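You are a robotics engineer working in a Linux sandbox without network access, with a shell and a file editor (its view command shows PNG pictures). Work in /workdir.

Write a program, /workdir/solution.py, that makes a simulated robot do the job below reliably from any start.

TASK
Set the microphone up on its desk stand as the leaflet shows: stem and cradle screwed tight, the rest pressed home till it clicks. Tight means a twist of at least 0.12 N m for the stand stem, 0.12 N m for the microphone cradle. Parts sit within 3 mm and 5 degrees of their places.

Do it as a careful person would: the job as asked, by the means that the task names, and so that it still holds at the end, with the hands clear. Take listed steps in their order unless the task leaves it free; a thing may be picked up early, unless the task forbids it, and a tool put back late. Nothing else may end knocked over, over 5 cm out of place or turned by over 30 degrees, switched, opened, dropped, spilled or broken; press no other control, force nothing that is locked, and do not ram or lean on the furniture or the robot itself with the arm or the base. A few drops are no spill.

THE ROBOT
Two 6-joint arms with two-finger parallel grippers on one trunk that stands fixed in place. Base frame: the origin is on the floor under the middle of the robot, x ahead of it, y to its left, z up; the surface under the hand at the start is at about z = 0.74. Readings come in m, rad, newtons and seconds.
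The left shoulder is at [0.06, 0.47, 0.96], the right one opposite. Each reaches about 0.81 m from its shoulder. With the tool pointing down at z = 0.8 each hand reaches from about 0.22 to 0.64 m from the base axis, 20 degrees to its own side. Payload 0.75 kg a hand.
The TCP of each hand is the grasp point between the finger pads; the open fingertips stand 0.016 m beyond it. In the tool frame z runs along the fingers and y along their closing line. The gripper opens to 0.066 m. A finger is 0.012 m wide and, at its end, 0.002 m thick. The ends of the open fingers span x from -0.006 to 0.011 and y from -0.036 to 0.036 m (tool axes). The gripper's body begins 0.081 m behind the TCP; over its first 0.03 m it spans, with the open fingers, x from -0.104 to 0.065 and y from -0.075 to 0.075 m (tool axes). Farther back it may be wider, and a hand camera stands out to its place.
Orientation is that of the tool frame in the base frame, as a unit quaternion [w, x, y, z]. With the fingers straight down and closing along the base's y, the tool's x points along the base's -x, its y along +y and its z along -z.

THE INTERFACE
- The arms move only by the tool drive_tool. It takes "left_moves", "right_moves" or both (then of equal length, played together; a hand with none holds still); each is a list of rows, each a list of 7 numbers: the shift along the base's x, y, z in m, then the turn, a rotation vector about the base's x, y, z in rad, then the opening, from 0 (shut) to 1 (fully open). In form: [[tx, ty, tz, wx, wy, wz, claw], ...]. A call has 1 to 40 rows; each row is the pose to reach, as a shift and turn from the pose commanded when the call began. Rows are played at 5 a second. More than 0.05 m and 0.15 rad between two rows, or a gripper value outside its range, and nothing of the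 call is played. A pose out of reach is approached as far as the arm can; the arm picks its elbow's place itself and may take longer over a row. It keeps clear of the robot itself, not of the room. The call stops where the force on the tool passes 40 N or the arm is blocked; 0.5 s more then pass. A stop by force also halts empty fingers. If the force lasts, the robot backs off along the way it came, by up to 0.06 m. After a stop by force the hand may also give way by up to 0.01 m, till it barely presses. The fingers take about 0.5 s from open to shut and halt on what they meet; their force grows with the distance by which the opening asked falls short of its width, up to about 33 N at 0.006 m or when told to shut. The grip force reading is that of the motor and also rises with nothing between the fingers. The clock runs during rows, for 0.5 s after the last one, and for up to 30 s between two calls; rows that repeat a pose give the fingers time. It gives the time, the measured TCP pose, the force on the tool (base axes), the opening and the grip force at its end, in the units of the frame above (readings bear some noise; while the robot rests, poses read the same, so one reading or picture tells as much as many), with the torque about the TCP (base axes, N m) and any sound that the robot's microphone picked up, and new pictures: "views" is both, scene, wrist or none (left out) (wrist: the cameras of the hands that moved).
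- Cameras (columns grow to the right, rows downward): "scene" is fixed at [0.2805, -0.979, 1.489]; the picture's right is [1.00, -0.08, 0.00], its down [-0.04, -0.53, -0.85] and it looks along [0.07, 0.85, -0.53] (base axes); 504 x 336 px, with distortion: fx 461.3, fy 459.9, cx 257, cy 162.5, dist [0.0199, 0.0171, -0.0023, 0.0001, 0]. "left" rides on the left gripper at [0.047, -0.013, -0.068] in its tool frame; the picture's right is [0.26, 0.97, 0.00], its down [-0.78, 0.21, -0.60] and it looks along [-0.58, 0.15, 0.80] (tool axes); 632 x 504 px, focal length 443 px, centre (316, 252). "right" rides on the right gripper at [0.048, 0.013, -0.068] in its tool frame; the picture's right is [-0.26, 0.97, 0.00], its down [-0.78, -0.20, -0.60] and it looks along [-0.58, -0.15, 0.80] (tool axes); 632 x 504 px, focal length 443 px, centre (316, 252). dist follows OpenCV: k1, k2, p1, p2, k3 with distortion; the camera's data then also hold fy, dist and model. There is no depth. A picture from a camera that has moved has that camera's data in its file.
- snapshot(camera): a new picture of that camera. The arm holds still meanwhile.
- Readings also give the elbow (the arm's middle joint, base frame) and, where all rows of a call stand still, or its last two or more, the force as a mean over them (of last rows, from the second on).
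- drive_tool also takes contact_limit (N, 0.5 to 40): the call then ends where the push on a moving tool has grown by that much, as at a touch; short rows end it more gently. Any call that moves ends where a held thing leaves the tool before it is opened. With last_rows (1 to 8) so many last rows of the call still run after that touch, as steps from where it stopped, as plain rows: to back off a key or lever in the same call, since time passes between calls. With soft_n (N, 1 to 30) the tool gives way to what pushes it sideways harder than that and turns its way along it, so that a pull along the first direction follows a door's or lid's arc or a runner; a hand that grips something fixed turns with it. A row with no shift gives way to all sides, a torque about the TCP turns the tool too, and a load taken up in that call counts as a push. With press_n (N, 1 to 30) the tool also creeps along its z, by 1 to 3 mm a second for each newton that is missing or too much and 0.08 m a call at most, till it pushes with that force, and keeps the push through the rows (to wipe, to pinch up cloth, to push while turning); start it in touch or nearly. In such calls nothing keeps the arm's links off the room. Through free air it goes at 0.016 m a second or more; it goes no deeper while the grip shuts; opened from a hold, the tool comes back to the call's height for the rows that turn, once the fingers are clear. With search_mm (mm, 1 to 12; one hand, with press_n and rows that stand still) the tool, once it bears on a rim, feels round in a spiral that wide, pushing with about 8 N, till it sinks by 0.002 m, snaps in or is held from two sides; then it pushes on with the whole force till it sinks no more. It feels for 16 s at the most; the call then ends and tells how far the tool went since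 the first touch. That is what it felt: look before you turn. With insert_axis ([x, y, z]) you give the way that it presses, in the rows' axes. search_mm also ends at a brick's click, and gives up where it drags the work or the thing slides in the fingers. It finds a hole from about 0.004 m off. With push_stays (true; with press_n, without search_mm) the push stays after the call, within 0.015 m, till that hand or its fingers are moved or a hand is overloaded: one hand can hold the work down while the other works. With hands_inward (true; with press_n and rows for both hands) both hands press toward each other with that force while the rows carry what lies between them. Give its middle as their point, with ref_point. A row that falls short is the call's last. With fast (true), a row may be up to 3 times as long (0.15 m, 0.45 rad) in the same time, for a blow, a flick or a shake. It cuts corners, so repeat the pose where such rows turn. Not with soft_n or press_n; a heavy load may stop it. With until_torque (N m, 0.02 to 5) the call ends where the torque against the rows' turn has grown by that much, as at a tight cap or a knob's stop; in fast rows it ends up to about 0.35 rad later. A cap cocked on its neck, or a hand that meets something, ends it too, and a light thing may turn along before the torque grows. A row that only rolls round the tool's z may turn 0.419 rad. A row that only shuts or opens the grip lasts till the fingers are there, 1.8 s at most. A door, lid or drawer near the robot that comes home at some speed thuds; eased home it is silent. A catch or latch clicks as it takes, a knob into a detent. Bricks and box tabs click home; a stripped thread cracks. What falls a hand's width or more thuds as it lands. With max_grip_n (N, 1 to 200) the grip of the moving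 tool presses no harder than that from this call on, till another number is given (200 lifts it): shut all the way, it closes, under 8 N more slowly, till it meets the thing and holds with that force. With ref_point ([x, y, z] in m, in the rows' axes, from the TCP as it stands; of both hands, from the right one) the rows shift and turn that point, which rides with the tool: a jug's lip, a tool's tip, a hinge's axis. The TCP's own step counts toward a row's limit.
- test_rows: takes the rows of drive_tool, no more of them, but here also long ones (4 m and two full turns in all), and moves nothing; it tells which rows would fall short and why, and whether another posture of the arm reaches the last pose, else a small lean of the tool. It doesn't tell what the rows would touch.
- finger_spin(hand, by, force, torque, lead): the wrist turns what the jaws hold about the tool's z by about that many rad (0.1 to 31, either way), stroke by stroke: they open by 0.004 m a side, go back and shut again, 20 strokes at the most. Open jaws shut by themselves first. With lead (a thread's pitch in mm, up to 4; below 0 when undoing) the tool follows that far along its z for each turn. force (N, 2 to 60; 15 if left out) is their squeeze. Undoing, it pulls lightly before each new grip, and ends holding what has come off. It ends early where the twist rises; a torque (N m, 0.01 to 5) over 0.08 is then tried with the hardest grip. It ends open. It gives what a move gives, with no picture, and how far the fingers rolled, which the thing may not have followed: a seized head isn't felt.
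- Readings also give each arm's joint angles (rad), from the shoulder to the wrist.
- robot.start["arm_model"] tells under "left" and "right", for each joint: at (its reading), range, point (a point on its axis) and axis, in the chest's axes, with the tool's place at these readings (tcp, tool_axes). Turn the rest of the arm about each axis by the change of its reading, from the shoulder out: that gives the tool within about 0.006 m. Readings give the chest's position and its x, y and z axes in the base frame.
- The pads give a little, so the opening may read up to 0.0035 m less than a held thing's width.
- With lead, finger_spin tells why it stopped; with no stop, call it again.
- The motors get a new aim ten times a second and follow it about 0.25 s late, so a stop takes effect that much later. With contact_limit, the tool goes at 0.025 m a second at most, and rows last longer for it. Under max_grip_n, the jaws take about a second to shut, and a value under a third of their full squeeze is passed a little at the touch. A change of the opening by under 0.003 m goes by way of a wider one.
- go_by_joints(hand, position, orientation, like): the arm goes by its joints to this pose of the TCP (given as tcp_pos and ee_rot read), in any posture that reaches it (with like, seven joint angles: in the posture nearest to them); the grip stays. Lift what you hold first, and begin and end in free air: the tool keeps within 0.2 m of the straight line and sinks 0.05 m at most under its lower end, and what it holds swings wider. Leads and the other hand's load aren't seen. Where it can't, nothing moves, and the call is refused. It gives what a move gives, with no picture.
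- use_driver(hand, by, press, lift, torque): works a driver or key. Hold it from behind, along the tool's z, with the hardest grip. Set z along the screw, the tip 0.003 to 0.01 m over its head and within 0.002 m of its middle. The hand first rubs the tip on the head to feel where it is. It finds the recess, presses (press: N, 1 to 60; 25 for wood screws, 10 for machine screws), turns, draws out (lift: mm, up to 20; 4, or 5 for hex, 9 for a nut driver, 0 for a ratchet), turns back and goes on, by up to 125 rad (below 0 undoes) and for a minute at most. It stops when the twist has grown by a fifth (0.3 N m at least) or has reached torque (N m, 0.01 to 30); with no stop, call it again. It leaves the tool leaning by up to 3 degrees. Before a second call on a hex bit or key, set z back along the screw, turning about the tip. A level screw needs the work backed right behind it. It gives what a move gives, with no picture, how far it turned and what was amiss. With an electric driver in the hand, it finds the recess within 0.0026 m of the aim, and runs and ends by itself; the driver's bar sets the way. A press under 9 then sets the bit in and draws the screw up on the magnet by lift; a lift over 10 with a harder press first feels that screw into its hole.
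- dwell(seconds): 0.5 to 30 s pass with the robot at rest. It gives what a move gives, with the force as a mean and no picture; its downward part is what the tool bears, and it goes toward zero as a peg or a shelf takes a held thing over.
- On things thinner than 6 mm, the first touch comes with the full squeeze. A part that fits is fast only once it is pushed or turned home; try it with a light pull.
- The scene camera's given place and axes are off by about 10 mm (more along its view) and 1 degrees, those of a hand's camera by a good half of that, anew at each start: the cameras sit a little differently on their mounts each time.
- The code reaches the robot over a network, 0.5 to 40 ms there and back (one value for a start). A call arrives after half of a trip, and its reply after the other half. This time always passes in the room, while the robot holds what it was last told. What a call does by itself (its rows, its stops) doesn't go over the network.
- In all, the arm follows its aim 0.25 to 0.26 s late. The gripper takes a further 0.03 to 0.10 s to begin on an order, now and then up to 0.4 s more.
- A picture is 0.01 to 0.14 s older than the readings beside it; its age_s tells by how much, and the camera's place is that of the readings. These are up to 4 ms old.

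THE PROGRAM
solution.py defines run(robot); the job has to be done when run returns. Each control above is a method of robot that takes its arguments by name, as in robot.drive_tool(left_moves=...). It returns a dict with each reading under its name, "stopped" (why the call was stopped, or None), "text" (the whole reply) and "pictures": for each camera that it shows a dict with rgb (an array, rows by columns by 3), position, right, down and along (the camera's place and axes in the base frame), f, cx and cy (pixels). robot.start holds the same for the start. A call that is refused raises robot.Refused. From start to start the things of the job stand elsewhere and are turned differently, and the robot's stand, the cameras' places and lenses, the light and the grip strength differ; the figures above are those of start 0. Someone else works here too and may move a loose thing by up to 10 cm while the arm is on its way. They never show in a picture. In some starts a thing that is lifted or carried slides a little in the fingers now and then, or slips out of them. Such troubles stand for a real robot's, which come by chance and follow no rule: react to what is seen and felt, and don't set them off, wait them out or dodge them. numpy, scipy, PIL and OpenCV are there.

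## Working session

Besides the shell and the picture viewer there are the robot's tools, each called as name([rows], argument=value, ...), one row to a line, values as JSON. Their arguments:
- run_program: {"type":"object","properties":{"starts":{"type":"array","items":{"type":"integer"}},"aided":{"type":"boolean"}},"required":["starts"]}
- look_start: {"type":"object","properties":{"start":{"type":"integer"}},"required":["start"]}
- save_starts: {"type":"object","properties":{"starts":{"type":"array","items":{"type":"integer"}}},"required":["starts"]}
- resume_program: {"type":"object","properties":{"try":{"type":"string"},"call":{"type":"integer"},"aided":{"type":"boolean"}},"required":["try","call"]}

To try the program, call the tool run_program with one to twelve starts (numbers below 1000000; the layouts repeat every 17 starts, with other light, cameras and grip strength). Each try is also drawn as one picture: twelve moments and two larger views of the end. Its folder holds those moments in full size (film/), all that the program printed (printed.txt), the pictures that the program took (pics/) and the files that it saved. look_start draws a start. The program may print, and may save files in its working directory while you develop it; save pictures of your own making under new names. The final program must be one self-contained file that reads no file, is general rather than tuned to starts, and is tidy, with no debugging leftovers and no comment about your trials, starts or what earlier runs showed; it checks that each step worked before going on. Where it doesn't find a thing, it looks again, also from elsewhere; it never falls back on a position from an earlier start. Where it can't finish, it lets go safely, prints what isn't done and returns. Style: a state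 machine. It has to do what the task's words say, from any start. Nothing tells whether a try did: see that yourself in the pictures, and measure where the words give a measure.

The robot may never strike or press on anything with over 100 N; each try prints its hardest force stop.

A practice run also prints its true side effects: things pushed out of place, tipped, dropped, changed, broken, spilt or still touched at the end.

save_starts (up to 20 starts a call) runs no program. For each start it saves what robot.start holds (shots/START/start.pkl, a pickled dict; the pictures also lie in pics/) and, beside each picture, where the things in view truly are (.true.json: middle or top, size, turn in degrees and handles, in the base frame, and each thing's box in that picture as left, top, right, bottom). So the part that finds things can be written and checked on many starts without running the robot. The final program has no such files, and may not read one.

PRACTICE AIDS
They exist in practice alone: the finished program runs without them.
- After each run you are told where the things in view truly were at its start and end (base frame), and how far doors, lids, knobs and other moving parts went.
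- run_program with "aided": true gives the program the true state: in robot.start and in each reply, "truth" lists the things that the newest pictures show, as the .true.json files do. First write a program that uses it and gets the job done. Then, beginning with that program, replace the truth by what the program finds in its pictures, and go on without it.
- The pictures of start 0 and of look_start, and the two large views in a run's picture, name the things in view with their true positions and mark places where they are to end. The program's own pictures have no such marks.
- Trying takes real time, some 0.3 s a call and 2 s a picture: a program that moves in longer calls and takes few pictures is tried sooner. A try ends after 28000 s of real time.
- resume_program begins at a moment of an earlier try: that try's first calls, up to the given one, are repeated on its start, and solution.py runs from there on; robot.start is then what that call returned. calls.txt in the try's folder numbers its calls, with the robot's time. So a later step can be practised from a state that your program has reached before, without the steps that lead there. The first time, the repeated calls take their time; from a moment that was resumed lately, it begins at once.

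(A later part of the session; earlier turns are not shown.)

```bash
cd /workdir && cat src/74_plan* src/80_job* dev/harness.py
```

```text
# ---------------------------------------------------------------- choosing a hand and a grasp

@dataclass(frozen=True)
class Part:
    """A part's place in the base's axes, and how it is gripped.

    Lowered on to its partner, it can meet the rim at entry over its seat, and is past the rim at inside.
    """
    partner: str
    seat: np.ndarray
    entry: float
    inside: float
    grip: float
    width: float
    tilts: tuple
    turning_grip: tuple = None


PARTS = {
    "stem": Part("base", pose(Z * 0.0214), 0.0085, 0.0054, 0.04, 0.0178, (0, 0.3, 0.6, 0.9, 1.2), (0.011, 0.0283)),
    "cradle": Part("stem", pose(Z * 0.0915), 0.0095, 0.006, 0.029, 0.0448, (0, 0.3, 0.6, 0.9), (0.028, 0.0448)),
    "body": Part("cradle", pose(Z * 0.112), 0.026, 0.02, 0.062, 0.0298, (0.6, 0.3, 0.9, 1.2)),
    "grille": Part("body", pose(Z * 0.197), 0.034, 0.024, 0.024, 0.036, (0.6, 0.9, 0.3)),
    "shield": Part("base", pose((0.0601, 0, 0.013)), 0.014, 0.009, 0.078, 0.0065, (1.25, 1.4)),
}
SOCKET, SOCKET_WIDTH = np.array([0.0601, 0, 0.028]), 0.0214
PAD = np.array([2.5, 0, 6]) * MM
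BACK_OFF, LIFT, HOVER = 0.06, 0.04, 0.016
HEADINGS = np.arange(72) * np.pi / 36
UPPER_GRIP, GAP, LONGEST_STROKE = 0.128, 0.018, 2.9


def grasps(point, headings, tilt):
    """Tool poses, in a thing's axes, that have a point of it between the pads."""
    return pose(point, pointing(headings, tilt)) @ pose(-PAD)


def opening_for(width):
    return min(FULL_OPENING, width + 0.03)


def backed(tools, distance=BACK_OFF):
    return tools @ pose(-distance * Z)


def standing_off(tools, distance=BACK_OFF):
    """Poses short of a grasp from which the camera has the thing well in view."""
    return tools @ pose((0.018, 0, -distance))


def ease(Q):
    """How easy postures are, up to 1: under 0 at a joint's end, at full stretch or with a straight wrist."""
    margin = np.minimum(Q - JOINT_LOW, JOINT_HIGH - Q).min(-1)
    worst = np.min([margin / 0.25 - 0.2, (Q[..., 2] - 0.48) / 0.35, (np.abs(Q[..., 4]) - 0.15) / 0.35], 0)
    return np.nan_to_num(np.minimum(worst, 1), nan=-1)


class Planner:
    """Rates the ways to take hold of things and to bring them to their places."""

    def __init__(self, world, room, hands):
        self.world, self.room, self.hands = world, room, hands

    def rate(self, hand, tools, passed, width, touching, load=None, extra=Solids()):
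        """How good each tool pose is to work at (not at all up to 0), given the poses passed on the way."""
        Q = hand.joints(tools, np.zeros(6))
        score = ease(Q)
        for T in (tools, *passed):
            good = score > 0
            P = hand.joints(T[good], Q[good])
            free = self.room.clearance(hand.side, P, width, load, touching, extra)
            score[good] = np.min([score[good], (free - 0.002) / 0.016, ease(P) + 0.4], 0)
        return np.where(score > 0, score + 0.2 * np.nan_to_num(np.cos(Q[:, 3] / 2) * np.cos(Q[:, 5] / 2)), -9)

    def rate_picks(self, hand, name, holds):
        tools = self.world.where(name) @ holds
        passed = standing_off(tools), backed(tools, BACK_OFF / 2), shifted(tools, LIFT * Z)
        return self.rate(hand, tools, passed, opening_for(PARTS[name].width), (name,))

    def rate_places(self, hand, name, hold, turns):
        """Rates seating a part that is held in one way, turned about its axis by each of the turns."""
        part = PARTS[name]
        tools = self.world.where("base") @ part.seat @ pose(R=spin(2, turns)) @ hold
        passed = [shifted(tools, Z * (part.entry + HOVER)), backed(tools), backed(tools, BACK_OFF / 2)]
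        score = self.rate(hand, tools, passed, opening_for(part.width), (name,))
        above = shifted(tools, Z * (part.entry + HOVER))
        carried = self.rate(hand, above, [], part.width, (part.partner, "base"), (name, inverse(hold)))
        return np.minimum(score, carried + 0.3)

    def seat_turns(self, name):
        return np.array([0, np.pi]) if name == "shield" else HEADINGS

    def picks(self, hand, name, height):
        """All grasps of a part at one height, in its axes, and how good they are for taking it up."""
        holds = np.vstack([grasps(Z * height, HEADINGS, tilt) for tilt in PARTS[name].tilts])
        return holds, self.rate_picks(hand, name, holds)

    def seatable(self, hand, name):
        """How good each of the usual grasps of a part is for seating it."""
        part, scores = PARTS[name], []
        for tilt in part.tilts:
            score = self.rate_places(hand, name, grasps(Z * part.grip, 0.0, tilt), HEADINGS)
            scores += list(np.maximum(score, np.roll(score, 36))) if name == "shield" else [score.max()] * 72
        return np.array(scores)

    def pick(self, name):
        """The best hand and grasp to take a part up with; if possible one with which it can also be seated."""
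        part, options = PARTS[name], []
        rank = np.repeat(np.arange(len(part.tilts)), len(HEADINGS))
        for hand in self.hands.values():
            holds, picks = self.picks(hand, name, part.grip)
            places = self.seatable(hand, name)
            worst = np.minimum(picks, places)
            score = worst + 0.2 * (picks + places) - 0.12 * rank
            options += [(score[i], hand, holds[i]) for i in np.flatnonzero(worst > 0)]
            if name == "shield":
                holds, picks = self.picks(hand, name, UPPER_GRIP)
                options += [(0.7 * picks[i], hand, holds[i]) for i in np.flatnonzero(picks > 0)]
        if not options:
            raise Trouble(f"no hand can take up the {name}")
        return max(options, key=lambda option: option[0])[1:]

    def place(self, hand, name):
        """The best turn about its axis with which to seat a held part, or None."""
        hold, turns = inverse(self.world.where(name)), self.seat_turns(name)
        if hold[2, 3] > PARTS[name].grip + 0.035 and name == "shield":
            return None
        score = self.rate_places(hand, name, hold, turns)
        return pose(R=spin(2, turns[score.argmax()])) if score.max() > 0 else None

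    def hand_over(self, giver, taker, name):
        """A posture in which the giver holds a part out, and the grasp with which the other hand takes it."""
        world, held = self.world, self.world.where(name)
        holds = np.vstack([grasps(Z * PARTS[name].grip, HEADINGS, tilt) for tilt in PARTS[name].tilts])
        places = self.seatable(taker, name)
        holds, places = holds[places > 0], places[places > 0]
        cells = grid([0.34, 0.4, 0.46], np.arange(-0.15, 0.16, 0.05), [0.86, 0.94, 1.02], HEADINGS[::3])
        poses = pose(cells[:, :3], spin(2, cells[:, 3]))
        tools = poses @ inverse(held)
        giving = np.minimum(self.rate(giver, tools, [backed(tools)], 0.04, (), (name, held)), 1)
        reaching = ease(taker.joints(poses[:, None] @ holds, np.zeros(6)))
        apart = -((poses[:, None] @ holds)[..., :3, 2] * tools[:, None, :3, 2]).sum(-1)
        promise = np.minimum(giving[:, None], np.minimum(reaching, places)) + 0.5 * np.minimum(apart, 0.7)
        options = []
        for i in np.argsort(-promise.max(1))[:25]:
            q = giver.joints(tools[i], np.zeros(6))
            if giving[i] > 0:
                extra = self.room.arm_solids(giver.side, q, 0.04) + SHAPES[name].solids.placed(poses[i])
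                clear = self.rate(taker, standing_off(poses[i] @ holds), [], 0.04, (), extra=extra)
                taking = self.rate(taker, poses[i] @ holds, [], 0.04, (), extra=self.room.arm_solids(giver.side, q, 0.04))
                score = np.min([clear, taking, places], 0) + 0.1 * places
                options.append((min(score.max(), giving[i] + 0.1), q, holds[score.argmax()]))
        best = max(options, key=lambda option: option[0], default=[0])
        if best[0] <= 0:
            raise Trouble(f"the {name} cannot be handed over")
        return best[1:]

    def upright_posture(self, hand, name, T):
        height = PARTS[name].turning_grip[0] + PAD[2]
        return hand.joints(pose(T[..., :3, 3] + Z * height, pointing(0, 0)), np.zeros(6)) * [1, 1, 1, 1, 1, 0]

    def stroke(self, name):
        """The hand that can turn a part on the stand furthest with its tool upright, and the range of its roll."""
        for margin, least in ((0.015, 18), (0.008, 12), (0.003, 6)):
            for hand in self.hands.values():
                Q = np.tile(self.upright_posture(hand, name, self.world.where(name)), (55, 1))
                Q[:, 5] = np.linspace(-2.7, 2.7, 55)
                if ease(Q[27]) > 0:
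                    free = self.room.clearance(hand.side, Q, PARTS[name].turning_grip[1] + GAP, None, (name, "base", "stem"))
                    labels, _ = ndimage.label(free > margin)
                    rolls = Q[labels == np.bincount(labels, labels > 0).argmax(), 5]
                    if labels.any() and len(rolls) >= least:
                        spare = max(0, rolls[-1] - rolls[0] - LONGEST_STROKE) / 2
                        return hand, rolls[0] + spare, rolls[-1] - spare
        return None

    def upright_ease(self, T):
        """How easily the better hand gets upright over the cradle's seat, for poses of the base."""
        return np.max([ease(self.upright_posture(hand, "cradle", shifted(T @ PARTS["cradle"].seat, 0.007 * Z)))
                       for hand in self.hands.values()], 0)

    def base_shift(self):
        """The least shift of the base over free table that brings it within easy reach of an upright hand."""
        T, others = self.world.where("base"), self.world.solids(self.world.group("base"))
        shifts = grid(np.arange(-0.15, 0.1501, 0.005), np.arange(-0.15, 0.1501, 0.005), [0])
        length = np.linalg.norm(shifts, axis=1)
        free = np.min([others.distance(apply(T, np.array([[x, 0, 0.01]])) + part * shifts) - radius
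                       for x, radius in ((0, 0.055), (0.06, 0.016)) for part in (0.25, 0.5, 0.75, 1)], 0)
        easy = self.upright_ease(shifted(T, shifts))
        score = np.minimum(easy, 0.6) + 15 * np.minimum(free, 0.02) - 4 * length - 40 * np.maximum(length - 0.04, 0)
        score[(easy < 0.15) | (free < 0.004)] = -np.inf
        if not np.isfinite(score.max()):
            raise Trouble("the base cannot be brought within reach")
        return shifts[score.argmax()]

    def drag(self, shift):
        """The best hand and grasp on the base's socket for shifting the base."""
        holds = np.vstack([grasps(SOCKET, HEADINGS[::18], tilt) for tilt in (0.1, 0.35, 0.6, 0.85)])
        tools = self.world.where("base") @ holds
        passed = standing_off(tools), shifted(tools, shift), shifted(backed(tools), shift)
        scores = {hand: self.rate(hand, tools, passed, SOCKET_WIDTH + GAP, ("base",)) for hand in self.hands.values()}
        hand = max(scores, key=lambda hand: scores[hand].max())
        if scores[hand].max() <= 0:
            raise Trouble("no hand can take hold of the base")
        return hand, holds[scores[hand].argmax()]
# ---------------------------------------------------------------- the job

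LOOSE, ENTERED, FAST, CHECKED = "not put on", "put on but not fast", "fast but not checked", "done"
TIGHT, TIGHT_ENOUGH = 0.23, 0.19
MOST_TROUBLES = 25


class Job:
    """The state machine. Each state is a method that returns the next state; the last returns None."""

    def __init__(self, robot):
        self.robot, self.world = robot, World()
        self.room = Room(self.world)
        self.hands = {side: Hand(robot, side, self.world, self.room) for side in ("right", "left")}
        for side, hand in self.hands.items():
            self.world.add(View(side, robot.start["pictures"][side], hand.q, hand.width))
        self.scout = Scout(self.world, self.room, self.hands)
        self.planner = Planner(self.world, self.room, self.hands)
        self.stage = dict.fromkeys(PARTS, LOOSE)
        self.name = self.hand = self.turn = None
        self.lost, self.troubles = set(), 0

    def run(self):
        state = self.survey
        while state:
            try:
                state = state()
            except (Trouble, self.robot.Refused) as trouble:
                state = self.recover(trouble)

    # ---- helpers

    @property
    def part(self):
        return PARTS[self.name]

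    def seat(self):
        return self.world.where("base") @ self.part.seat

    def off_seat(self):
        """The part's pose in the axes of its seat."""
        T, side = self.world.where(self.name), self.world.held_by(self.name)
        return inverse(self.seat()) @ (self.hands[side].tool @ T if side else T)

    def aim(self, height):
        """The tool pose that has the held part at a height over its seat."""
        return self.seat() @ pose(height * Z) @ self.turn @ inverse(self.world.where(self.name))

    def reach_for(self, hand, name, hold, opening, distance=BACK_OFF):
        """Brings the open fingers round a thing, looking at it from close by first."""
        hand.grip(opening)
        hand.travel(hand.joints(standing_off(self.world.where(name) @ hold, distance), np.zeros(6)))
        self.scout.glance(hand, name)
        hand.move(backed(self.world.where(name) @ hold, distance / 2))
        hand.settle(self.world.where(name) @ hold, PAD, within=1.5 * MM)

    def close_on(self, hand, name, hold, width):
        """Looks once more, centres the fingers and grips."""
        self.scout.glance(hand, name)
        hand.settle(self.world.where(name) @ hold, PAD)
        hand.grip(0)
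        if not width - 0.0045 < hand.width < width + 0.002:
            raise Trouble(f"the fingers did not close on the {name}")

    def take_over(self, hand):
        """Notes that the part now goes with the hand."""
        self.hand = hand
        self.world.put(self.name, inverse(hand.tool) @ self.world.where(self.name), IN_HAND, hand.side)

    def let_go(self):
        hand = self.hand
        hand.push(0.5)
        self.world.put(self.name, self.seat() @ pose(self.off_seat()[2, 3] * Z) @ self.turn, ON_STAND)
        hand.grip(opening_for(self.part.width))
        hand.back_off(BACK_OFF)

    # ---- states

    def survey(self):
        self.scout.survey()
        return self.choose

    def choose(self):
        """Picks the next step from what is done and what is in hand."""
        self.name = next((name for name, stage in self.stage.items() if stage != CHECKED), None)
        if self.lost:
            return self.find
        if not self.name:
            return self.finish
        if self.world.held_by(self.name):
            return self.enter
        stage = self.stage[self.name]
        if stage == FAST:
            return self.check
        if self.part.turning_grip and self.planner.upright_ease(self.world.where("base")) < 0.2 * (stage == LOOSE):
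            return self.draw_base_near
        return self.screw if stage == ENTERED and self.part.turning_grip else self.pick

    def find(self):
        for name in list(self.lost):
            self.scout.find(name)
            self.lost.remove(name)
        return self.choose

    def draw_base_near(self):
        """Slides the base a little, so that an upright hand reaches over it."""
        shift = self.planner.base_shift()
        hand, hold = self.planner.drag(shift)
        self.reach_for(self.scout.use(hand), "base", hold, SOCKET_WIDTH + GAP)
        self.close_on(hand, "base", hold, SOCKET_WIDTH)
        start = hand.tool
        hand.settle(shifted(start, shift), step=0.004, within=1.5 * MM)
        self.world.renew("base", hand.tool @ inverse(start) @ self.world.where("base"))
        hand.grip(SOCKET_WIDTH + GAP)
        hand.back_off(BACK_OFF)
        self.scout.glance(hand, "base")
        return self.choose

    def pick(self):
        hand, hold = self.planner.pick(self.name)
        self.reach_for(self.scout.use(hand), self.name, hold, opening_for(self.part.width))
        self.close_on(hand, self.name, hold, self.part.width)
        self.take_over(hand)
        if self.stage[self.name] == ENTERED:
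            self.turn = pose(R=spin(2, yaw_of(self.off_seat())))
            return self.press
        hand.move(shifted(hand.tool, LIFT * Z), step=0.006)
        self.scout.glance(hand, self.name)
        return self.enter

    def hand_over(self):
        giver = self.hand
        taker = next(hand for hand in self.hands.values() if hand is not giver)
        posture, hold = self.planner.hand_over(giver, taker, self.name)
        giver.travel(posture)
        self.scout.glance(giver, self.name)
        held = self.world.things[self.name]
        self.world.put(self.name, giver.tool @ self.world.where(self.name), IN_HAND, spread=2)
        try:
            self.reach_for(taker, self.name, hold, opening_for(self.part.width))
            self.close_on(taker, self.name, hold, self.part.width)
        except Trouble as trouble:
            self.world.things[self.name] = held
            raise Trouble(f"the {self.name} was not handed over: {trouble}")
        giver.grip(opening_for(self.part.width))
        self.take_over(taker)
        giver.back_off(BACK_OFF)
        self.scout.glance(taker, self.name)
        return self.enter

    def enter(self):
        """Lines the held part up over its partner and lowers it past the rim."""
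        hand, part, glance = self.hand, self.part, self.scout.glance
        self.turn = self.planner.place(hand, self.name)
        if self.turn is None:
            return self.hand_over
        self.scout.use(hand).travel(hand.joints(self.aim(part.entry + HOVER), np.zeros(6)))
        hand.heard.clear()
        glance(hand, self.name, "base")
        for attempt in range(4):
            for _ in range(4):
                hand.settle(self.aim(part.entry + 3 * MM), self.world.where(self.name)[:3, 3], 0.4 * MM, 0.004)
                glance(hand, self.name, "base")
                if np.linalg.norm(self.off_seat()[:2, 3]) < 0.7 * MM:
                    break
            hand.move(self.aim(part.inside - MM), step=0.002)
            hand.follow([hand.joints(self.aim(self.off_seat()[2, 3]))], 4, hold=2)
            if attempt:
                hand.feel_in()
            glance(hand, self.name, "base")
            if self.off_seat()[2, 3] < (part.entry + part.inside) / 2 - 0.3 * MM:
                self.stage[self.name] = ENTERED
                return self.start_thread if part.turning_grip else self.press
            hand.move(shifted(hand.tool, 0.005 * Z))
        raise Trouble(f"the {self.name} does not go on")

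    def start_thread(self):
        """Gives the part its first bit of a turn, so that it stays on when let go."""
        hand, height = self.hand, self.off_seat()[2, 3]
        Q = [hand.q]
        for _ in range(8):
            self.turn = self.turn @ pose(R=spin(2, -0.07))
            Q.append(hand.joints(self.aim(height), Q[-1]))
        Q = np.array(Q)
        clear = self.room.clearance(hand.side, Q, opening_for(self.part.width), None, ()) > 0.004
        hand.follow(Q[:max(1, np.argmin(np.r_[clear & (ease(Q) > 0), False]))], 4)
        self.let_go()
        return self.choose

    def screw(self):
        """Turns the part down stroke by stroke with an upright hand, till it is tight."""
        stroke = self.planner.stroke(self.name)
        if not stroke:
            return self.draw_base_near
        hand, first, last = stroke
        height, width = self.part.turning_grip
        opening = min(width + GAP, FULL_OPENING)

        def hold():
            T = self.world.where(self.name)
            q = self.planner.upright_posture(hand, self.name, T) + [0, 0, 0, 0, 0, first]
            return inverse(T) @ self.world.tool(hand.side, q) @ pose(-1.5 * MM * X)

        self.reach_for(self.scout.use(hand), self.name, hold(), opening, 0.08)
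        for _ in range(int(45 / (last - first))):
            self.scout.glance(hand, self.name, "base")
            hand.settle(self.world.where(self.name) @ hold(), PAD)
            hand.grip(0)
            if abs(hand.width - width) > 0.0045:
                raise Trouble(f"the fingers did not close on the {self.name}")
            hand.push(6)
            tight = hand.roll(last - first, 0.1, until_torque=0.1)["stopped"] and self.tighten(hand)
            hand.push(0.5)
            hand.grip(opening)
            if tight:
                self.stage[self.name] = FAST
                hand.back_off(0.08)
                return self.check
            hand.roll(first - hand.q[5], 0.3)
        raise Trouble(f"the {self.name} does not come tight")

    def tighten(self, hand):
        """Twists in small steps while pressing the base to the table. Returns whether the part is tight."""
        hand.push(10)
        twists = [0]
        for _ in range(12):
            hand.roll(0.03, 0.1, hold=3)
            twists.append(hand.twist)
            if min(twists[-2:]) > TIGHT or len(twists) > 4 and twists[-1] < max(twists[:-2]):
                break
        return np.sort(twists)[-2:].mean() > TIGHT_ENOUGH

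    def press(self):
        """Pushes the part down, harder each time that it stays, till it clicks."""
        hand, force = self.hand, 4
        for _ in range(20):
            height, clicked = self.off_seat()[2, 3], "snap" in hand.heard
            hand.follow([hand.joints(self.aim(height))], force, hold=2)
            if clicked or force > 20:
                break
            force += 2 * (self.off_seat()[2, 3] > height - MM)
        self.stage[self.name] = FAST
        self.let_go()
        return self.check

    def check(self):
        """Looks whether the part sits in its place."""
        self.scout.inspect(self.name)
        T = self.off_seat()
        if np.linalg.norm(T[:3, 3]) > 2.5 * MM or lean_of(T) > 0.07:
            self.stage[self.name] = ENTERED
            raise Trouble(f"the {self.name} is not in its place")
        self.world.fix(self.name, "base", self.part.seat)
        self.stage[self.name] = CHECKED
        return self.choose

    def recover(self, trouble):
        print("trouble:", trouble)
        return None

    def finish(self):
        for hand in self.hands.values():
            self.scout.park(hand)
        print("The microphone is set up.")


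def run(robot):
    Job(robot).run()


import pickle, time, os, traceback
np.set_printoptions(precision=4, suppress=True, linewidth=170)
VERBOSE=1;LOGF=open('log.txt','w')
NAMES={'stand stem':'stem','microphone body':'body','mesh grille':'grille','microphone cradle':'cradle','stand base':'base','shield holder':'holder','pop shield':'shield'}
def say(*a): print(*a,file=LOGF,flush=True)
class Spy:
    def __init__(s,robot): s.r=robot;s.start=robot.start;s.Refused=robot.Refused;s.n=0;s.log=[];s.truth={};s.clock=0
    def __getattr__(s,name):
        f=getattr(s.r,name)
        def call(**k):
            r=f(**k);s.n+=1;s.clock=r.get('clock',s.clock)
            for t in r.get('truth') or []: s.truth[NAMES.get(t['name'],t['name'])]=t
            s.log.append((name,k,{a:b for a,b in r.items() if a!='pictures'}))
            if r.get('stopped') or r.get('heard'): say('  !',s.n,r.get('stopped'),r.get('heard'))
            return r
        return call
def overlay(w,v,names):
    im=(255*(v.rgb[...,::-1]/255.)**.7).astype(np.uint8).copy()
    for n in names:
        T=w.before_camera(v,n)
        for u in v.project(apply(T,w.edges(v,n,T)[0])):
            if (abs(u)<2000).all(): cv2.circle(im,tuple((u+.5).astype(int).tolist()),1,(0,255,0),-1)
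    return np.ascontiguousarray(im[::-1,::-1])
def instrument(job,spy):
    w=job.world;os.makedirs('ov',exist_ok=True)
    def state(n):
        f=getattr(job,n)
        def g(*a):
            say('==',spy.n,'t%.0f'%spy.clock,n,job.name,job.hand and job.hand.side,*a);return f(*a)
        setattr(job,n,g)
    for n in 'survey find draw_base_near pick hand_over enter start_thread screw press check recover finish put_down give_up'.split():
        if hasattr(job,n): state(n)
    fit=job.scout.fit
    def fit2(view,*names):
        old={n:w.where(n) for n in names};k=w.views.index(view)
        try: fit(view,*names)
        finally:
            out=[]
            for n in names:
                seen=view.sightings.get(w.things[n][0]);d=untwist(inverse(old[n])@w.where(n))
                out.append('%s %s'%(n,seen and 'q%.2f/%d d%s%s'%(seen.quality,seen.count,(d[:3]*1e3).round(1),np.degrees(d[3:]).round(1)+0)))
                t=spy.truth.get(n)
            if job.name in names and 'base' in names:
                T=job.off_seat();out.append('off%s l%.1f'%((T[:3,3]*1e3).round(1),np.degrees(lean_of(T))))
                t=spy.truth.get(job.name)
                if t: out.append('T%s %s'%(t['centre'],t.get('tilt')))
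            say('  v%d c%d'%(k,spy.n),view.side[0],*out)
            cv2.imwrite('ov/%03d.jpg'%k,overlay(w,view,names))
    job.scout.fit=fit2
    for h in job.hands.values():
        def wrap_(h,n,show):
            f=getattr(h,n)
            def g(*a,**k):
                r=f(*a,**k);s=show(h,a,k)
                if s: say('    ',n,s)
                return r
            setattr(h,n,g)
        wrap_(h,'move',lambda h,a,k:VERBOSE and 'err %s dq %s lead %s'%(((h.tool[:3,3]-a[0][:3,3])*1e3).round(1),((h.q-h.joints(a[0]))*1e3).round(1),((h.lead-h.slack(h.q)[0])*1e3).round(1)))
        wrap_(h,'grip',lambda h,a,k:a[0]==0 and 'w%.4f'%h.width)
        wrap_(h,'roll',lambda h,a,k:a[0]>0 and '%.2f q6 %.2f tw %.3f Fz %.1f'%(a[0],h.q[5],h.twist,h.force[2]))
        wrap_(h,'follow',lambda h,a,k:len(a)>1 and job.name and a[1] not in(.5,6,10) and 'F%g Fz %.1f off%s'%(a[1],h.force[2],(job.off_seat()[:3,3]*1e3).round(1)))
def run(robot):
    spy=Spy(robot);t=time.process_time();job=Job(spy);instrument(job,spy);w=job.world
    try: MAIN(job,spy)
    except Exception: print(traceback.format_exc()[-900:])
    print(spy.n,'calls, cpu %.0f'%(time.process_time()-t),[s for s in job.stage.values()])
    V=[dict(side=v.side,q=v.q,width=v.width,on_tool=v.on_tool,rgb=np.asarray(v.rgb).astype(np.uint8),focal=v.focal) for v in w.views]
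    pickle.dump(dict(views=V,log=spy.log,x=w.x[:36],things={n:w.where(n) for n in w.things},clutter=job.room.clutter,mounts=w.mounts),open('state.pkl','wb'))
def MAIN(job,spy): job.run()
```

```bash
cd /workdir && cat dev/x1.py; echo -----; cat dev/h2.py; echo -----; cat dev/h3.py; ls dev runs | tail -100; git status --short | head; git log --oneline | head
```

```text
def MAIN(job,spy):
    rng=np.random.default_rng(0);D=[]
    for side,y in (('right',-.1),('left',.1)):
      h=job.hands[side]
      job.scout.use(h)
      for tilt,z in ((0,1.0),(.9,1.05)):
        h.travel(h.joints(pose((.4,y,z+.03),pointing(-8*y,tilt)),np.zeros(6))) if 0 else None
        g=h.joints(pose((.38,y,z+.03),pointing(-8*y,tilt)),np.zeros(6))
        for part in np.array_split(np.linspace(h.q,g,50),2): h.follow(part)
        a0=h.q+h.lead;a=a0.copy();P=h.slack(h.q)[1];way=np.ones(6)
        for i in range(70):
            flip=rng.random(6)<.35;flip|=(a-a0)*way>.04;way=np.where(flip,-way,way)
            d=way*(flip*2*P*rng.uniform(.6,1.1,6)+rng.choice([0,.001,.002,.004,.008],6))
            n=[1,1,3,6][i%4];h.lead=a-h.q
            h.drive([a+d*(k+1)/n for k in range(n)]);a=a+d;q1=h.q.copy();q2=None
            if i%3==0: h.drive([a]*3);q2=h.q.copy()
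            D.append((side,tilt,a.copy(),q1,q2,n,h.force.copy(),np.array(spy.log[-1][2][side+'_wrist_torque'])))
    pickle.dump(D,open('D.pkl','wb'))
-----
exec(open('/workdir/dev/lib.py').read())
D=pickle.load(open('/workdir/runs/030_start11/D.pkl','rb'))
W=420;Hh=150;im=np.full((6*Hh,4*W,3),255,np.uint8)
for b in range(4):
    B=D[70*b:70*b+70];A=np.array([d[2] for d in B]);Q=np.array([d[3] for d in B]);Q2=np.array([d[3] if d[4] is None else d[4] for d in B])
    dq=(Q[1:]-Q2[:-1])*1e3;e=(A-Q)[1:]*1e3;e-=np.median(e,0);n=np.array([d[5] for d in B])[1:]
    print(B[0][:2],Q[0].round(2),'creep rms',((Q2-Q)[::3]*1e3).std(0).round(2))
    for j in range(6):
        up,dn=e[dq[:,j]>.7,j],e[dq[:,j]<-.7,j];c=(np.median(up)+np.median(dn))/2;R=[6,24,12,8,8,8][j]
        X_=lambda v:int(b*W+W/2+np.clip(v/14,-1,1)*W*.48);Y_=lambda v:int(j*Hh+Hh/2-np.clip(v/R,-1,1)*Hh*.48)
        cv2.rectangle(im,(b*W,j*Hh),(b*W+W,j*Hh+Hh),(0,0,0));cv2.line(im,(X_(0),j*Hh),(X_(0),j*Hh+Hh),(200,)*3)
        for v in np.arange(-R,R,2 if j!=1 else 4): cv2.line(im,(b*W,Y_(v)),(b*W+W,Y_(v)),(230,)*3)
        for k in range(69): cv2.circle(im,(X_(dq[k,j]),Y_(e[k,j]-c)),2,{1:(0,0,255),3:(0,150,0),6:(255,0,0)}[n[k]],-1)
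        print('   j',j,'half %.1f sd %.1f %.1f'%((np.median(up)-np.median(dn))/2,up.std(),dn.std()),end=';')
    print()
cv2.imwrite('/workdir/m1.png',im)
-----
exec(open('/workdir/dev/lib.py').read())
D=pickle.load(open('/workdir/runs/030_start11/D.pkl','rb'))
np.set_printoptions(precision=1)
for b in (0,1):
    B=D[70*b:70*b+70];A=np.array([d[2] for d in B]);Q=np.array([d[3] for d in B]);Q2=np.array([d[3] if d[4] is None else d[4] for d in B])
    for i in range(10,28):
        d=B[i];J=jacobian(d[0],d[3]);tau=-J.T@np.r_[d[6],d[7]]
        print(d[5],'da',(A[i]-A[i-1])*1e3,'dq',(Q[i]-Q2[i-1])*1e3,'e',(A[i]-Q[i]-np.median(A-Q,0))*1e3,'tau/K',tau/STIFFNESS*1e3,'' if d[4] is None else (d[4]-d[3])*1e3)
    E=(A-Q2)*1e3;T=np.array([-jacobian(d[0],d[3]).T@np.r_[d[6],d[7]]/STIFFNESS*1e3 for d in B]);R=E-T;R-=R.mean(0)
    print('sd of e - tau/K',R.std(0));print(np.corrcoef(R.T));print('auto',[round(np.corrcoef(R[1:,j],R[:-1,j])[0,1],2) for j in range(6)])
    C=R@jacobian(B[0][0],Q[0]).T;print('cart',C.std(0))
cal7.pkl
cal8.pkl
calG.pkl
calX.pkl
cals.py
crop.py
e1.py
e2.py
e3.py
e4.py
ed.py
f1.py
f2.py
fit0.pkl
fit1.pkl
fmean.pkl
g1.py
g2.py
g3.py
h1.py
h2.py
h3.py
harness.py
kin.py
lib.py
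look_log.py
mot.py
o1.txt
o2.txt
p1.py
p2.py
p3.py
p4.py
p5.py
p6.py
p7.py
p8.py
p9.py
phys.py
r1.py
t1.py
t2.py
t3.py
t4.py
t5.py
t6.py
t7.py
t8.py
t9.py
u1.py
u2.py
v1.py
v2.py
v3.py
vis.py
w1.py
x1.py

runs:
002_start13
003_start13
004_start4
005_start5
006_start11
006_start13
006_start7
006_start8
007_start11
008_start11
008_start13
008_start7
009_start11
009_start13
010_start11
011_start11
012_start11
013_start11
014_start11
015_start11
016_start11
017_start11
018_start11
019_start11
020_start11
021_start11
022_start11
023_start11
024_start11
025_start11
026_start0
026_start6
027_start0
027_start1
027_start2
027_start3
027_start6
027_start9
028_start11
029_start11
030_start11bash: git: command not found
bash: git: command not found
```

```bash
cd /workdir && cat runs/029_start11/log.txt | cut -c1-190 | head -150
```

```text
== 0 t0 survey None None
== 32 t64 pick stem None
  v18 c36 r stem q0.39/183 d[ 0.4 -0.   0.1][0.  0.1 0. ]
     move err [-0.   0.9 -0.8] dq [ 1.2  4.7 -4.6  1.3  2.7  0.1] lead [ 3.8  8.3 -4.5  1.6 -4.6 -4.3]
     move err [-0.7  0.5 -0.4] dq [  0.4   1.5  -1.    4.7   1.8 -14. ] lead [-1.6 10.2  9.5 -3.  -4.1  4.7]
  v19 c39 r stem q0.35/178 d[ 0.3 -0.1  0.4][ 0.  -0.2  0. ]
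     move err [-0.1 -0.6 -2. ] dq [ 0.3  4.8  0.5 -3.5 -2.7  7. ] lead [ -2.  -15.1   8.9  -4.8  -1.4   3. ]
     move err [-0.  -0.6 -0.3] dq [ 0.1  0.3  0.9 -3.5  0.2  9.2] lead [ -2.1 -15.1   8.    5.1   4.4  -6.7]
     grip w0.0168
     move err [ 1.1  0.1 -0.5] dq [-1.   6.2 -8.4 -1.7  7.9  0.5] lead [ -0.9 -14.8  -2.2   0.3  -1.7   2.2]
  v20 c44 r stem q0.36/147 d[-0.7 -0.5  0.9][-0.2  0.1  0. ]
== 44 t96 enter stem right
  v21 c46 r stem q0.46/149 d[-0.1 -0.   0.1][ 0.1 -0.1  0. ] base q0.71/61 d[1.2 0.7 0.7][0.  0.  0.3] off[-0.4 -2.  22.3] l0.2
     move err [2.5 1.5 3.7] dq [-1.9 -1.6 -9.6  1.7  0.6 -1.4] lead [-1.8 15.3 -3.8  2.  -1.  -1.1]
     move err [-1.  -0.6 -2.5] dq [ 2.5  2.2  4.5 -5.6 -2.4 -1.5] lead [ 0.7 13.1  6.5  1.2  1.3  0.4]
     move err [-0.2  0.1  0.3] dq [-1.3  2.2 -5.4  4.9  6.6 -1.5] lead [ -3.1 -17.7  -2.5   2.9   0.7   1.9]
  v22 c50 r stem q0.48/149 d[-0.  0. -0.][0.1 0.  0. ] base q0.68/54 d[ 0.2 -0.1  0.4][0. 0. 0.] off[-0.4 -0.5 10.9] l0.3
     move err [-0.4 -0.1  0. ] dq [ 0.5 -1.   1.9 -0.2 -0.4  1.7] lead [ 1.5 11.9  8.9 -3.3 -2.8  0.2]
     follow F4 Fz 11.7 off[ 0.  -0.3  4.7]
  v23 c53 r stem q0.44/149 d[-0. -0. -0.][0. 0. 0.] base q0.65/54 d[ 0.1 -0.2 -0.7][0. 0. 0.] off[-0.  -0.1  5.2] l0.2
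== 53 t106 start_thread stem right
     follow F4 Fz 10.0 off[ 0.3 -0.   4.7]
     move err [ 0.8  0.2 -1.6] dq [  0.1   8.8 -11.2  -2.7   6.7  -3.3] lead [ -0.5 -18.3  -0.5   2.5  -1.    2.7]
== 57 t112 screw stem right
  v24 c61 r stem q0.44/183 d[-0.8  0.3  0.1][0.1 0.1 0. ]
     move err [ 1.4 -3.   2. ] dq [-8.3 -8.9 10.2  8.  -2.8 -7. ] lead [ 6.5 18.2  1.1 -2.6 -1.3  6.7]
     move err [0.7 1.6 2.7] dq [ 2.3 -3.6 -2.3 -4.  -1.6  2.2] lead [ 3.5 16.5  4.9 -4.2 -2.   4.5]
     move err [-1.1  0.3 -2.2] dq [ 1.6  5.1 -2.2  0.7  1.6 -2.9] lead [-3.1 11.3  7.2  1.5  2.3  2. ]
  v25 c65 r stem q0.34/126 d[ 0.1  0.2 -0.6][-0.3  0.   0. ] base q0.86/31 d[-0.9 -0.2  0.1][0.  0.1 0. ] off[-0.2 -0.1  4.2] l0.2
     move err [1.1 1.1 0.7] dq [ 0.4  1.2 -4.9 -1.6 -1.4  2.8] lead [ -3.5 -18.3  -2.4  -3.3   3.7   4.7]
     move err [-0.3  0.2  1.1] dq [ 0.1  0.9 -5.7  1.7  8.5 -2.1] lead [ -3.6 -18.3  11.2   1.4  -4.8   1.4]
     grip w0.0267
     roll 2.90 q6 1.44 tw 0.082 Fz 13.8
  v26 c74 r stem q0.34/128 d[-0.1 -0.2 -0.7][-0.2  0.   0. ] base q0.84/34 d[ 0.  -0.1  0. ][0. 0. 0.] off[-0.1 -0.2  3.5] l0.3
     move err [-1.4 -0.1 -0.8] dq [ 1.9  1.3  0.2 -0.6  3.4  2. ] lead [ 0.6 12.9 -7.4  3.8 -6.4 -4.7]
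     move err [ 0.4  0.6 -0.3] dq [-0.5  1.2 -1.5  2.  -2.3 -4.1] lead [ -4.  -16.8  -6.    1.8  -4.1  -0.6]
     grip w0.0272
     roll 2.90 q6 1.44 tw 0.030 Fz 10.1
  v27 c83 r stem q0.35/129 d[ 0.   0.5 -1. ][0. 0. 0.] base q0.85/35 d[-0.4  0.3 -0.2][0. 0. 0.] off[-0.1 -0.2  2.7] l0.3
     move err [-1.7  1.3 -0.8] dq [ 6.3  4.8 -6.6 -7.3  7.2  2.4] lead [-1.3 11.4 -3.2  3.9 -1.4 -5.1]
     move err [ 1.1 -2.4 -2.7] dq [-5.9  2.4  5.1  4.1 -5.3 -7.3] lead [ -1.2 -18.3   6.5   0.7  -2.5   2.3]
     move err [1.9 1.2 3.1] dq [ 0.  -1.3 -8.7 -3.3  3.5  5.4] lead [  3.7 -16.9  -2.4  -2.4   0.1   2.4]
     move err [-0.7  0.8 -0.3] dq [ 1.6 -0.8  2.5  0.9 -3.8 -1.3] lead [ 2.1 12.4  8.6  3.1 -2.2 -1.6]
     grip w0.0269
     roll 2.90 q6 1.44 tw 0.018 Fz 11.7
  v28 c94 r stem q0.32/124 d[-0.7  0.2 -2. ][0.1 0.2 0. ] base q0.82/35 d[ 0.3 -0.4 -0. ][0. 0. 0.] off[-1.  -0.2  0.8] l0.2
     move err [-0.5 -1.  -0.7] dq [ 0.6 -0.9  4.2 -3.5 -0.6 -2.2] lead [ 2.1 15.1 -9.7  6.7  3.6 -1.4]
     move err [-0.3  1.  -0.9] dq [ 1.7  4.3 -5.5  0.   2.1  0.6] lead [-4.5 10.8 -4.3  6.7  1.5  3.5]
     move err [-0.6 -1.4 -2.4] dq [-2.2  3.7  1.3  3.7  1.8  1.1] lead [ -2.4 -18.3   8.9   3.   -6.4   2.4]
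     move err [1.9 0.1 2.5] dq [-2.6 -4.9  0.8  0.5 -3.9 -3.2] lead [  5.2 -13.3  -6.4  -3.9  -2.5   5.6]
     grip w0.0270
     roll 2.90 q6 1.44 tw 0.092 Fz 10.5
  v29 c105 r stem q0.32/128 d[ 0.2  1.4 -0.9][ 0.2 -0.1  0. ] base q0.86/35 d[-0.7  1.   0.1][0. 0. 0.] off[-1.1 -0.2 -0.2] l0.0
     move err [ 0.6 -0.2  0.7] dq [-1.7  2.4 -7.4  2.   7.5 -4.1] lead [ 4.2 12.9 -2.8  2.  -1.5 -0.3]
     grip w0.0270
     roll 2.90 q6 1.44 tw 0.032 Fz 9.0
  v30 c113 r stem q0.35/122 d[ 0.5 -0.1  0.4][-0.2  0.   0. ] base q0.85/32 d[-0.4  0.4 -0.3][0. 0. 0.] off[-0.3 -0.3  0.5] l0.2
     move err [ 1.3 -0.8 -0.2] dq [-3.3  0.4  0.2  1.6 -2.  -6.4] lead [  5.8 -14.7  -5.6   2.2  -1.    6.7]
     move err [ 1.5 -0.5  1.8] dq [-1.5 -3.8  1.2 -3.2 -1.6  6.9] lead [  6.5 -10.9  -6.7  -0.9   6.6   1. ]
     move err [-0.5 -0.3 -1.4] dq [ 1.6  5.5 -5.9 -3.6  6.9 -2.3] lead [ 4.9 12.3 -1.4  7.2 -0.3 -2.1]
     grip w0.0270
     roll 2.90 q6 1.44 tw 0.064 Fz 9.4
  v31 c123 r stem q0.29/122 d[-0.5  0.1 -1.2][ 0.1 -0.1  0. ] base q0.77/40 d[-0.  -0.4  0.3][ 0.   0.  -0.8] off[-0.6 -0.2 -1. ] l0.1
     move err [-1.  -1.  -2.3] dq [ 0.8  3.9  0.3 -2.6  3.1 -2.4] lead [  2.  -18.3   6.9   4.7  -6.1  -0.3]
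     move err [-0.9  0.1 -0.6] dq [ 2.  -0.7  3.6 -1.8 -2.2  6.5] lead [ -5.  -17.6   3.2   6.5  -3.9  -1.3]
     grip w0.0270
     roll 2.90 q6 1.45 tw 0.100 Fz 10.0
  v32 c132 r stem q0.30/124 d[ 0.1 -0.2 -1.3][0.2 0.1 0. ] base q0.83/34 d[ 0.7 -0.  -0.2][0. 0. 0.] off[-1.1 -0.2 -2.1] l0.1
     move err [-0.7 -3.1 -1.2] dq [-3.4 -4.7 13.6  1.1 -3.1 -6.2] lead [  5.9  18.3 -11.2   2.5   6.1   0.4]
     move err [-0.8  3.   2.4] dq [ 4.4  0.6 -9.9  0.9  6.4  1.2] lead [ 1.5 17.7 -3.6  1.6 -0.3  1.5]
     move err [ 0.  -1.  -1.4] dq [-1.3  0.3  4.4 -0.1 -3.4  2.8] lead [ -2.2 -11.2   6.7   1.6  -3.   -1.2]
     grip w0.0270
  ! 138 stopped in row 7 (right hand): the torque grew by the amount asked; the commanded pose is now the measured one None
     roll 2.90 q6 -0.88 tw -0.125 Fz 0.0
     roll 0.03 q6 -0.88 tw 0.039 Fz 7.3
     roll 0.03 q6 -0.88 tw 0.242 Fz 5.9
     roll 0.03 q6 -0.84 tw 0.161 Fz 5.2
     roll 0.03 q6 -0.81 tw 0.249 Fz 6.5
     roll 0.03 q6 -0.77 tw 0.192 Fz 5.4
     move err [2.8 4.3 8.8] dq [  1.9  -4.6 -20.8  -0.7   3.9  -1. ] lead [  0.6 -14.3  -7.2   5.    3.    6.7]
== 147 t272 check stem right
  v33 c152 r base q0.58/197 d[ 1.7  0.6 -0.4][ 0.   0.  -0.3] stem q0.46/186 d[ 2.8 -0.5 -0.1][-0.2 -0.2  0. ] off[-0.6  0.9 -1.8] l0.2
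  v34 c152 r base q0.64/191 d[-1.7 -0.3  0.1][0.1 0.  0. ] stem q0.51/190 d[-1.4  0.3  0.9][0.1 0.  0. ] off[-0.1  0.3 -0.9] l0.2
== 152 t281 pick cradle right
  v35 c155 r cradle q0.51/205 d[ 0.8 -0.   0.5][0. 0. 0.]
     move err [-0.2 -1.2  0.3] dq [ -0.7  -5.7  11.   -3.3 -10.5   4.8] lead [  2.7  17.7 -11.2   1.7   7.   -1.5]
     move err [-0.1 -1.5  1.2] dq [-2.4 -3.2  1.3  0.2  4.9 -2.8] lead [ 5.1 16.3 -8.   7.2 -3.6 -4.2]
  v36 c158 r cradle q0.44/194 d[-0.7 -0.  -0.4][ 0.  -0.1  0. ]
     move err [ 0.2  0.3 -0.4] dq [-0.2 -0.2  2.6  2.8 -5.9 -4.1] lead [ 5.3 16.5  3.8  4.4  0.2  5.3]
     grip w0.0429
     move err [ 0.1  0.8 -1.9] dq [  4.4   5.7  -5.2 -12.5   1.2   7.2] lead [  0.1 -17.8  -6.1   4.5   2.3  -1.9]
  v37 c162 r cradle q0.36/182 d[-0.7  0.1  0.3][ 0.  -0.2  0. ]
== 162 t294 enter cradle right
  v38 c164 r cradle q0.40/184 d[-0.  0. -0.][0.  0.1 0. ] base q0.46/65 d[0.9 0.3 0.2][0.1 0.  0. ] off[-1.3 -0.2 27. ] l0.2
     move err [0.2 0.3 1.6] dq [ 1.   0.3 -6.7 -2.7  8.6  1. ] lead [-3.8 13.4 11.2 -0.8 -7.   2.4]
     move err [0.3 0.5 0.1] dq [ 0.4  0.1 -0.  -0.9 -3.   5. ] lead [-4.1 13.3 11.2  6.5 -3.6 -2.6]
     move err [-1.1 -0.7 -2.3] dq [-0.2  0.4  6.8  2.6 -3.9 -7.3] lead [-3.9 12.9  4.3  3.9  6.3 -1.5]
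     move err [-0.1 -1.2 -1.8] dq [-2.2  0.5  5.1  2.9 -3.2 -5.7] lead [ -1.7  12.3 -11.2  -5.4   7.    6.7]
  v39 c169 r cradle q0.38/184 d[-0. -0.  0.][0. 0. 0.] base q0.52/61 d[-0.3  1.1  0.3][0.2 0.1 0. ] off[ 1.4 -1.  10.3] l0.4
     move err [1.8 0.6 1.6] dq [-1.8  0.7 -5.8  1.1 -0.2 -0.5] lead [  5.1 -15.8  -5.3  -6.5   1.2   6.7]
     move err [ 0.4 -0.4  0.5] dq [ 1.5 -1.4  1.1 -8.8 -0.7  8.9] lead [  3.6 -14.5   8.    2.3   1.9  -2.2]
     move err [-0.7  2.6  0.6] dq [  2.2  -1.7   2.9   6.3 -11.   -6.9] lead [-3.7 14.7 -9.2  2.7  6.6 -1.5]
     move err [-1.3 -1.  -0.1] dq [ 1.3 -1.4  1.5 -2.6  6.9  8.7] lead [ -4.9  16.1 -10.7  -1.1   4.6  -1.8]
  v40 c174 r cradle q0.39/182 d[ 0. -0. -0.][ 0.  -0.1  0. ] base q0.45/62 d[ 0.7 -0.9 -0.4][-0.3 -0.2  0. ] off[ 0.9 -1.2 12.9] l0.2
     move err [-0.5  0.1  0.5] dq [ 0.9  1.1 -4.6 -0.7  8.  -4.1] lead [-5.8 15.  -6.6  6.  -0.9 -2.9]
     move err [0.5 0.  0.4] dq [-2.4  0.8 -3.   6.4  2.4  1.8] lead [ -3.4 -13.3  10.8  -0.4  -7.    0.7]
  v41 c177 r cradle q0.39/182 d[ 0.  0. -0.][0. 0. 0.] base q0.47/61 d[-0.6  0.1  0. ][0.2 0.1 0. ] off[ 0.3  0.6 12.9] l0.5
     move err [-0.3 -0.2  1.5] dq [ 1.2 -5.   4.3 -3.6 -2.7 -0.6] lead [ 0.4 17.7  6.8 -3.2 -1.4  1.3]
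     follow F4 Fz 4.2 off[ 0.6 -0.7  6.5]
  v42 c180 r cradle q0.39/182 d[0.1 0.1 0. ][ 0.1 -0.1  0. ] base q0.45/60 d[-0.1 -0.2  0.1][-0.1  0.   0. ] off[ 0.7 -0.5  6.4] l0.3
== 180 t309 start_thread cradle right
     follow F4 Fz 6.2 off[ 1.  -1.   6.6]
     move err [ 0.3 -1.3 -1.6] dq [-1.8 -2.   9.  -1.4 -7.7 -2.5] lead [  3.6 -12.3 -11.2   4.6   7.   -0.2]
== 184 t316 screw cradle right
  v43 c187 r cradle q0.41/191 d[-0.9 -0.8 -0.8][0.2 0.  0. ]
     move err [-1.6 -2.5 -1.4] dq [-0.5 -3.4 11.1 -1.7  3.5 -1. ] lead [ 2.8 16.3 -8.7 -3.8 -5.1  3.6]
     move err [-0.6  0.7  1. ] dq [ 2.4 -1.7 -0.3 -2.1  0.9  1.2] lead [ 0.3 15.3  7.4  4.7 -3.5  2.4]
  v44 c190 r cradle q0.41/183 d[ 0.2 -0.   0.1][-0.2  0.   0. ] base q0.60/95 d[ 0.4 -0.8 -0.1][-0.1  0.1  0. ] off[-0.1 -0.2  6.1] l0.1
     move err [ 0.9 -0.5 -0.4] dq [-1.4  1.2 -0.9 -1.2 -0.9 -3.8] lead [-3.3 14.1 -6.1  5.9  3.3  0.8]
     move err [0.9 0.2 1.4] dq [-1.9  1.1 -6.8  2.8  4.1  6.5] lead [  3.6 -15.6   0.6   3.1  -0.7   0.9]
     grip w0.0418
     roll 2.90 q6 2.65 tw 0.039 Fz 11.9
  v45 c199 r cradle q0.44/181 d[-0.   0.1 -0.7][0. 0. 0.] base q0.56/103 d[-0.  -0.1 -0. ][0. 0. 0.] off[-0.1 -0.   5.4] l0.1
     move err [ 0.1 -1.6 -3.3] dq [-0.4  3.8  3.9 -4.9 -1.2 -2. ] lead [  2.9 -18.2   4.8   7.2  -2.3  -1.5]
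     move err [-0.5  1.9  0.1] dq [-0.2  0.1 -0.5  8.9 -4.5 -1.7] lead [  3.  -18.3  -9.    0.2   7.    5.6]
     move err [1.4 1.  3.4] dq [ 1.  -1.6 -8.2 -4.6  2.5  2.5] lead [  2.  -16.6  -0.8  -2.2   4.5   3.1]
     move err [-1.1  0.   0.8] dq [ 0.3 -3.4  3.7  3.   0.5 -2.3] lead [-3.4 15.4  8.8  1.1 -2.  -0. ]
     grip w0.0429
     roll 2.90 q6 2.64 tw 0.052 Fz 15.6
  v46 c210 r cradle q0.43/183 d[ 0.1 -0.1 -0.6][0. 0. 0.] base q0.60/85 d[0.2 0.  0.1][0. 0. 0.] off[-0.1 -0.1  4.7] l0.1
     move err [ 0.8  0.  -2.7] dq [ 0.1  7.7 -5.5 -3.2  0.5 -0.2] lead [ -0.1 -18.3  10.5   6.4  -3.3  -2.5]
     move err [ 0.3  0.7 -0.9] dq [ 0.1  3.8 -4.1  1.1 -0.3  0.4] lead [ -0.2 -18.3  11.2   5.2  -3.1  -2.9]
     grip w0.0424
     roll 2.90 q6 2.64 tw 0.061 Fz 10.1
  v47 c219 r cradle q0.42/183 d[ 0.1  0.  -0.6][0. 0. 0.] base q0.61/118 d[-0.   0.1  0. ][0. 0. 0.] off[-0.1 -0.1  4.1] l0.0
     move err [-0.7 -1.3  1. ] dq [-0.8 -5.9  7.8  0.2 -0.1 -4.9] lead [  3.3 -10.8   2.5   3.   -2.9   2.3]
     move err [-0.6  1.   1.6] dq [ 1.7 -7.   7.8  1.  -7.9 -1.7] lead [  1.7  18.3 -11.2   2.    5.    4.4]
     move err [0.3 0.7 1.3] dq [-0.4  3.  -9.9  2.3  7.6  0.1] lead [-3.  14.9 -3.7 -0.2  3.2  4.3]
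     grip w0.0429
     roll 2.90 q6 2.65 tw 0.047 Fz 16.0
  v48 c229 r cradle q0.43/181 d[-0.   0.3 -0.6][0. 0. 0.] base q0.60/95 d[-0.3  0.   0. ][0. 0. 0.] off[-0.1 -0.1  3.4] l0.1
     move err [ 1.2  1.  -3.1] dq [  0.1  16.8 -21.1  -1.1  11.1  -0.2] lead [  2.4 -18.4  11.2   4.3  -7.   -2.5]
     move err [0.3 1.6 2.1] dq [  0.4  -6.9   5.8   3.6 -10.9  -0.6] lead [  2.  -12.6   3.7   0.7   1.2  -1.9]
     move err [ 0. -0.  2.] dq [ 0.7 -3.9  0.5 -2.   1.3 -5.1] lead [  1.3  18.3 -11.1  -3.7   4.8   3.2]
     grip w0.0426
     roll 2.90 q6 2.64 tw 0.099 Fz 8.3
  v49 c239 r cradle q0.43/183 d[-0.  -0.2 -0.8][-0.1  0.   0. ] base q0.58/118 d[ 0.3 -0.2 -0.1][0. 0. 0.] off[-0.2  0.   2.6] l0.1
     move err [-0.6 -0.7  0.5] dq [ 0.2 -3.   4.  -0.6  0.7 -0.4] lead [ -2.7  17.3 -11.2   3.9  -3.4  -2.3]
     move err [1.8 0.9 2. ] dq [ -0.9   1.7 -10.   -0.8   2.5   0.1] lead [-1.8 15.7 -3.6  4.7 -5.9 -2.4]
     move err [-1.6 -0.7 -4.1] dq [-0.8  1.6 10.8  5.5 -6.2 -5.4] lead [  4.  -14.6   2.9  -0.8   0.2   3. ]
```

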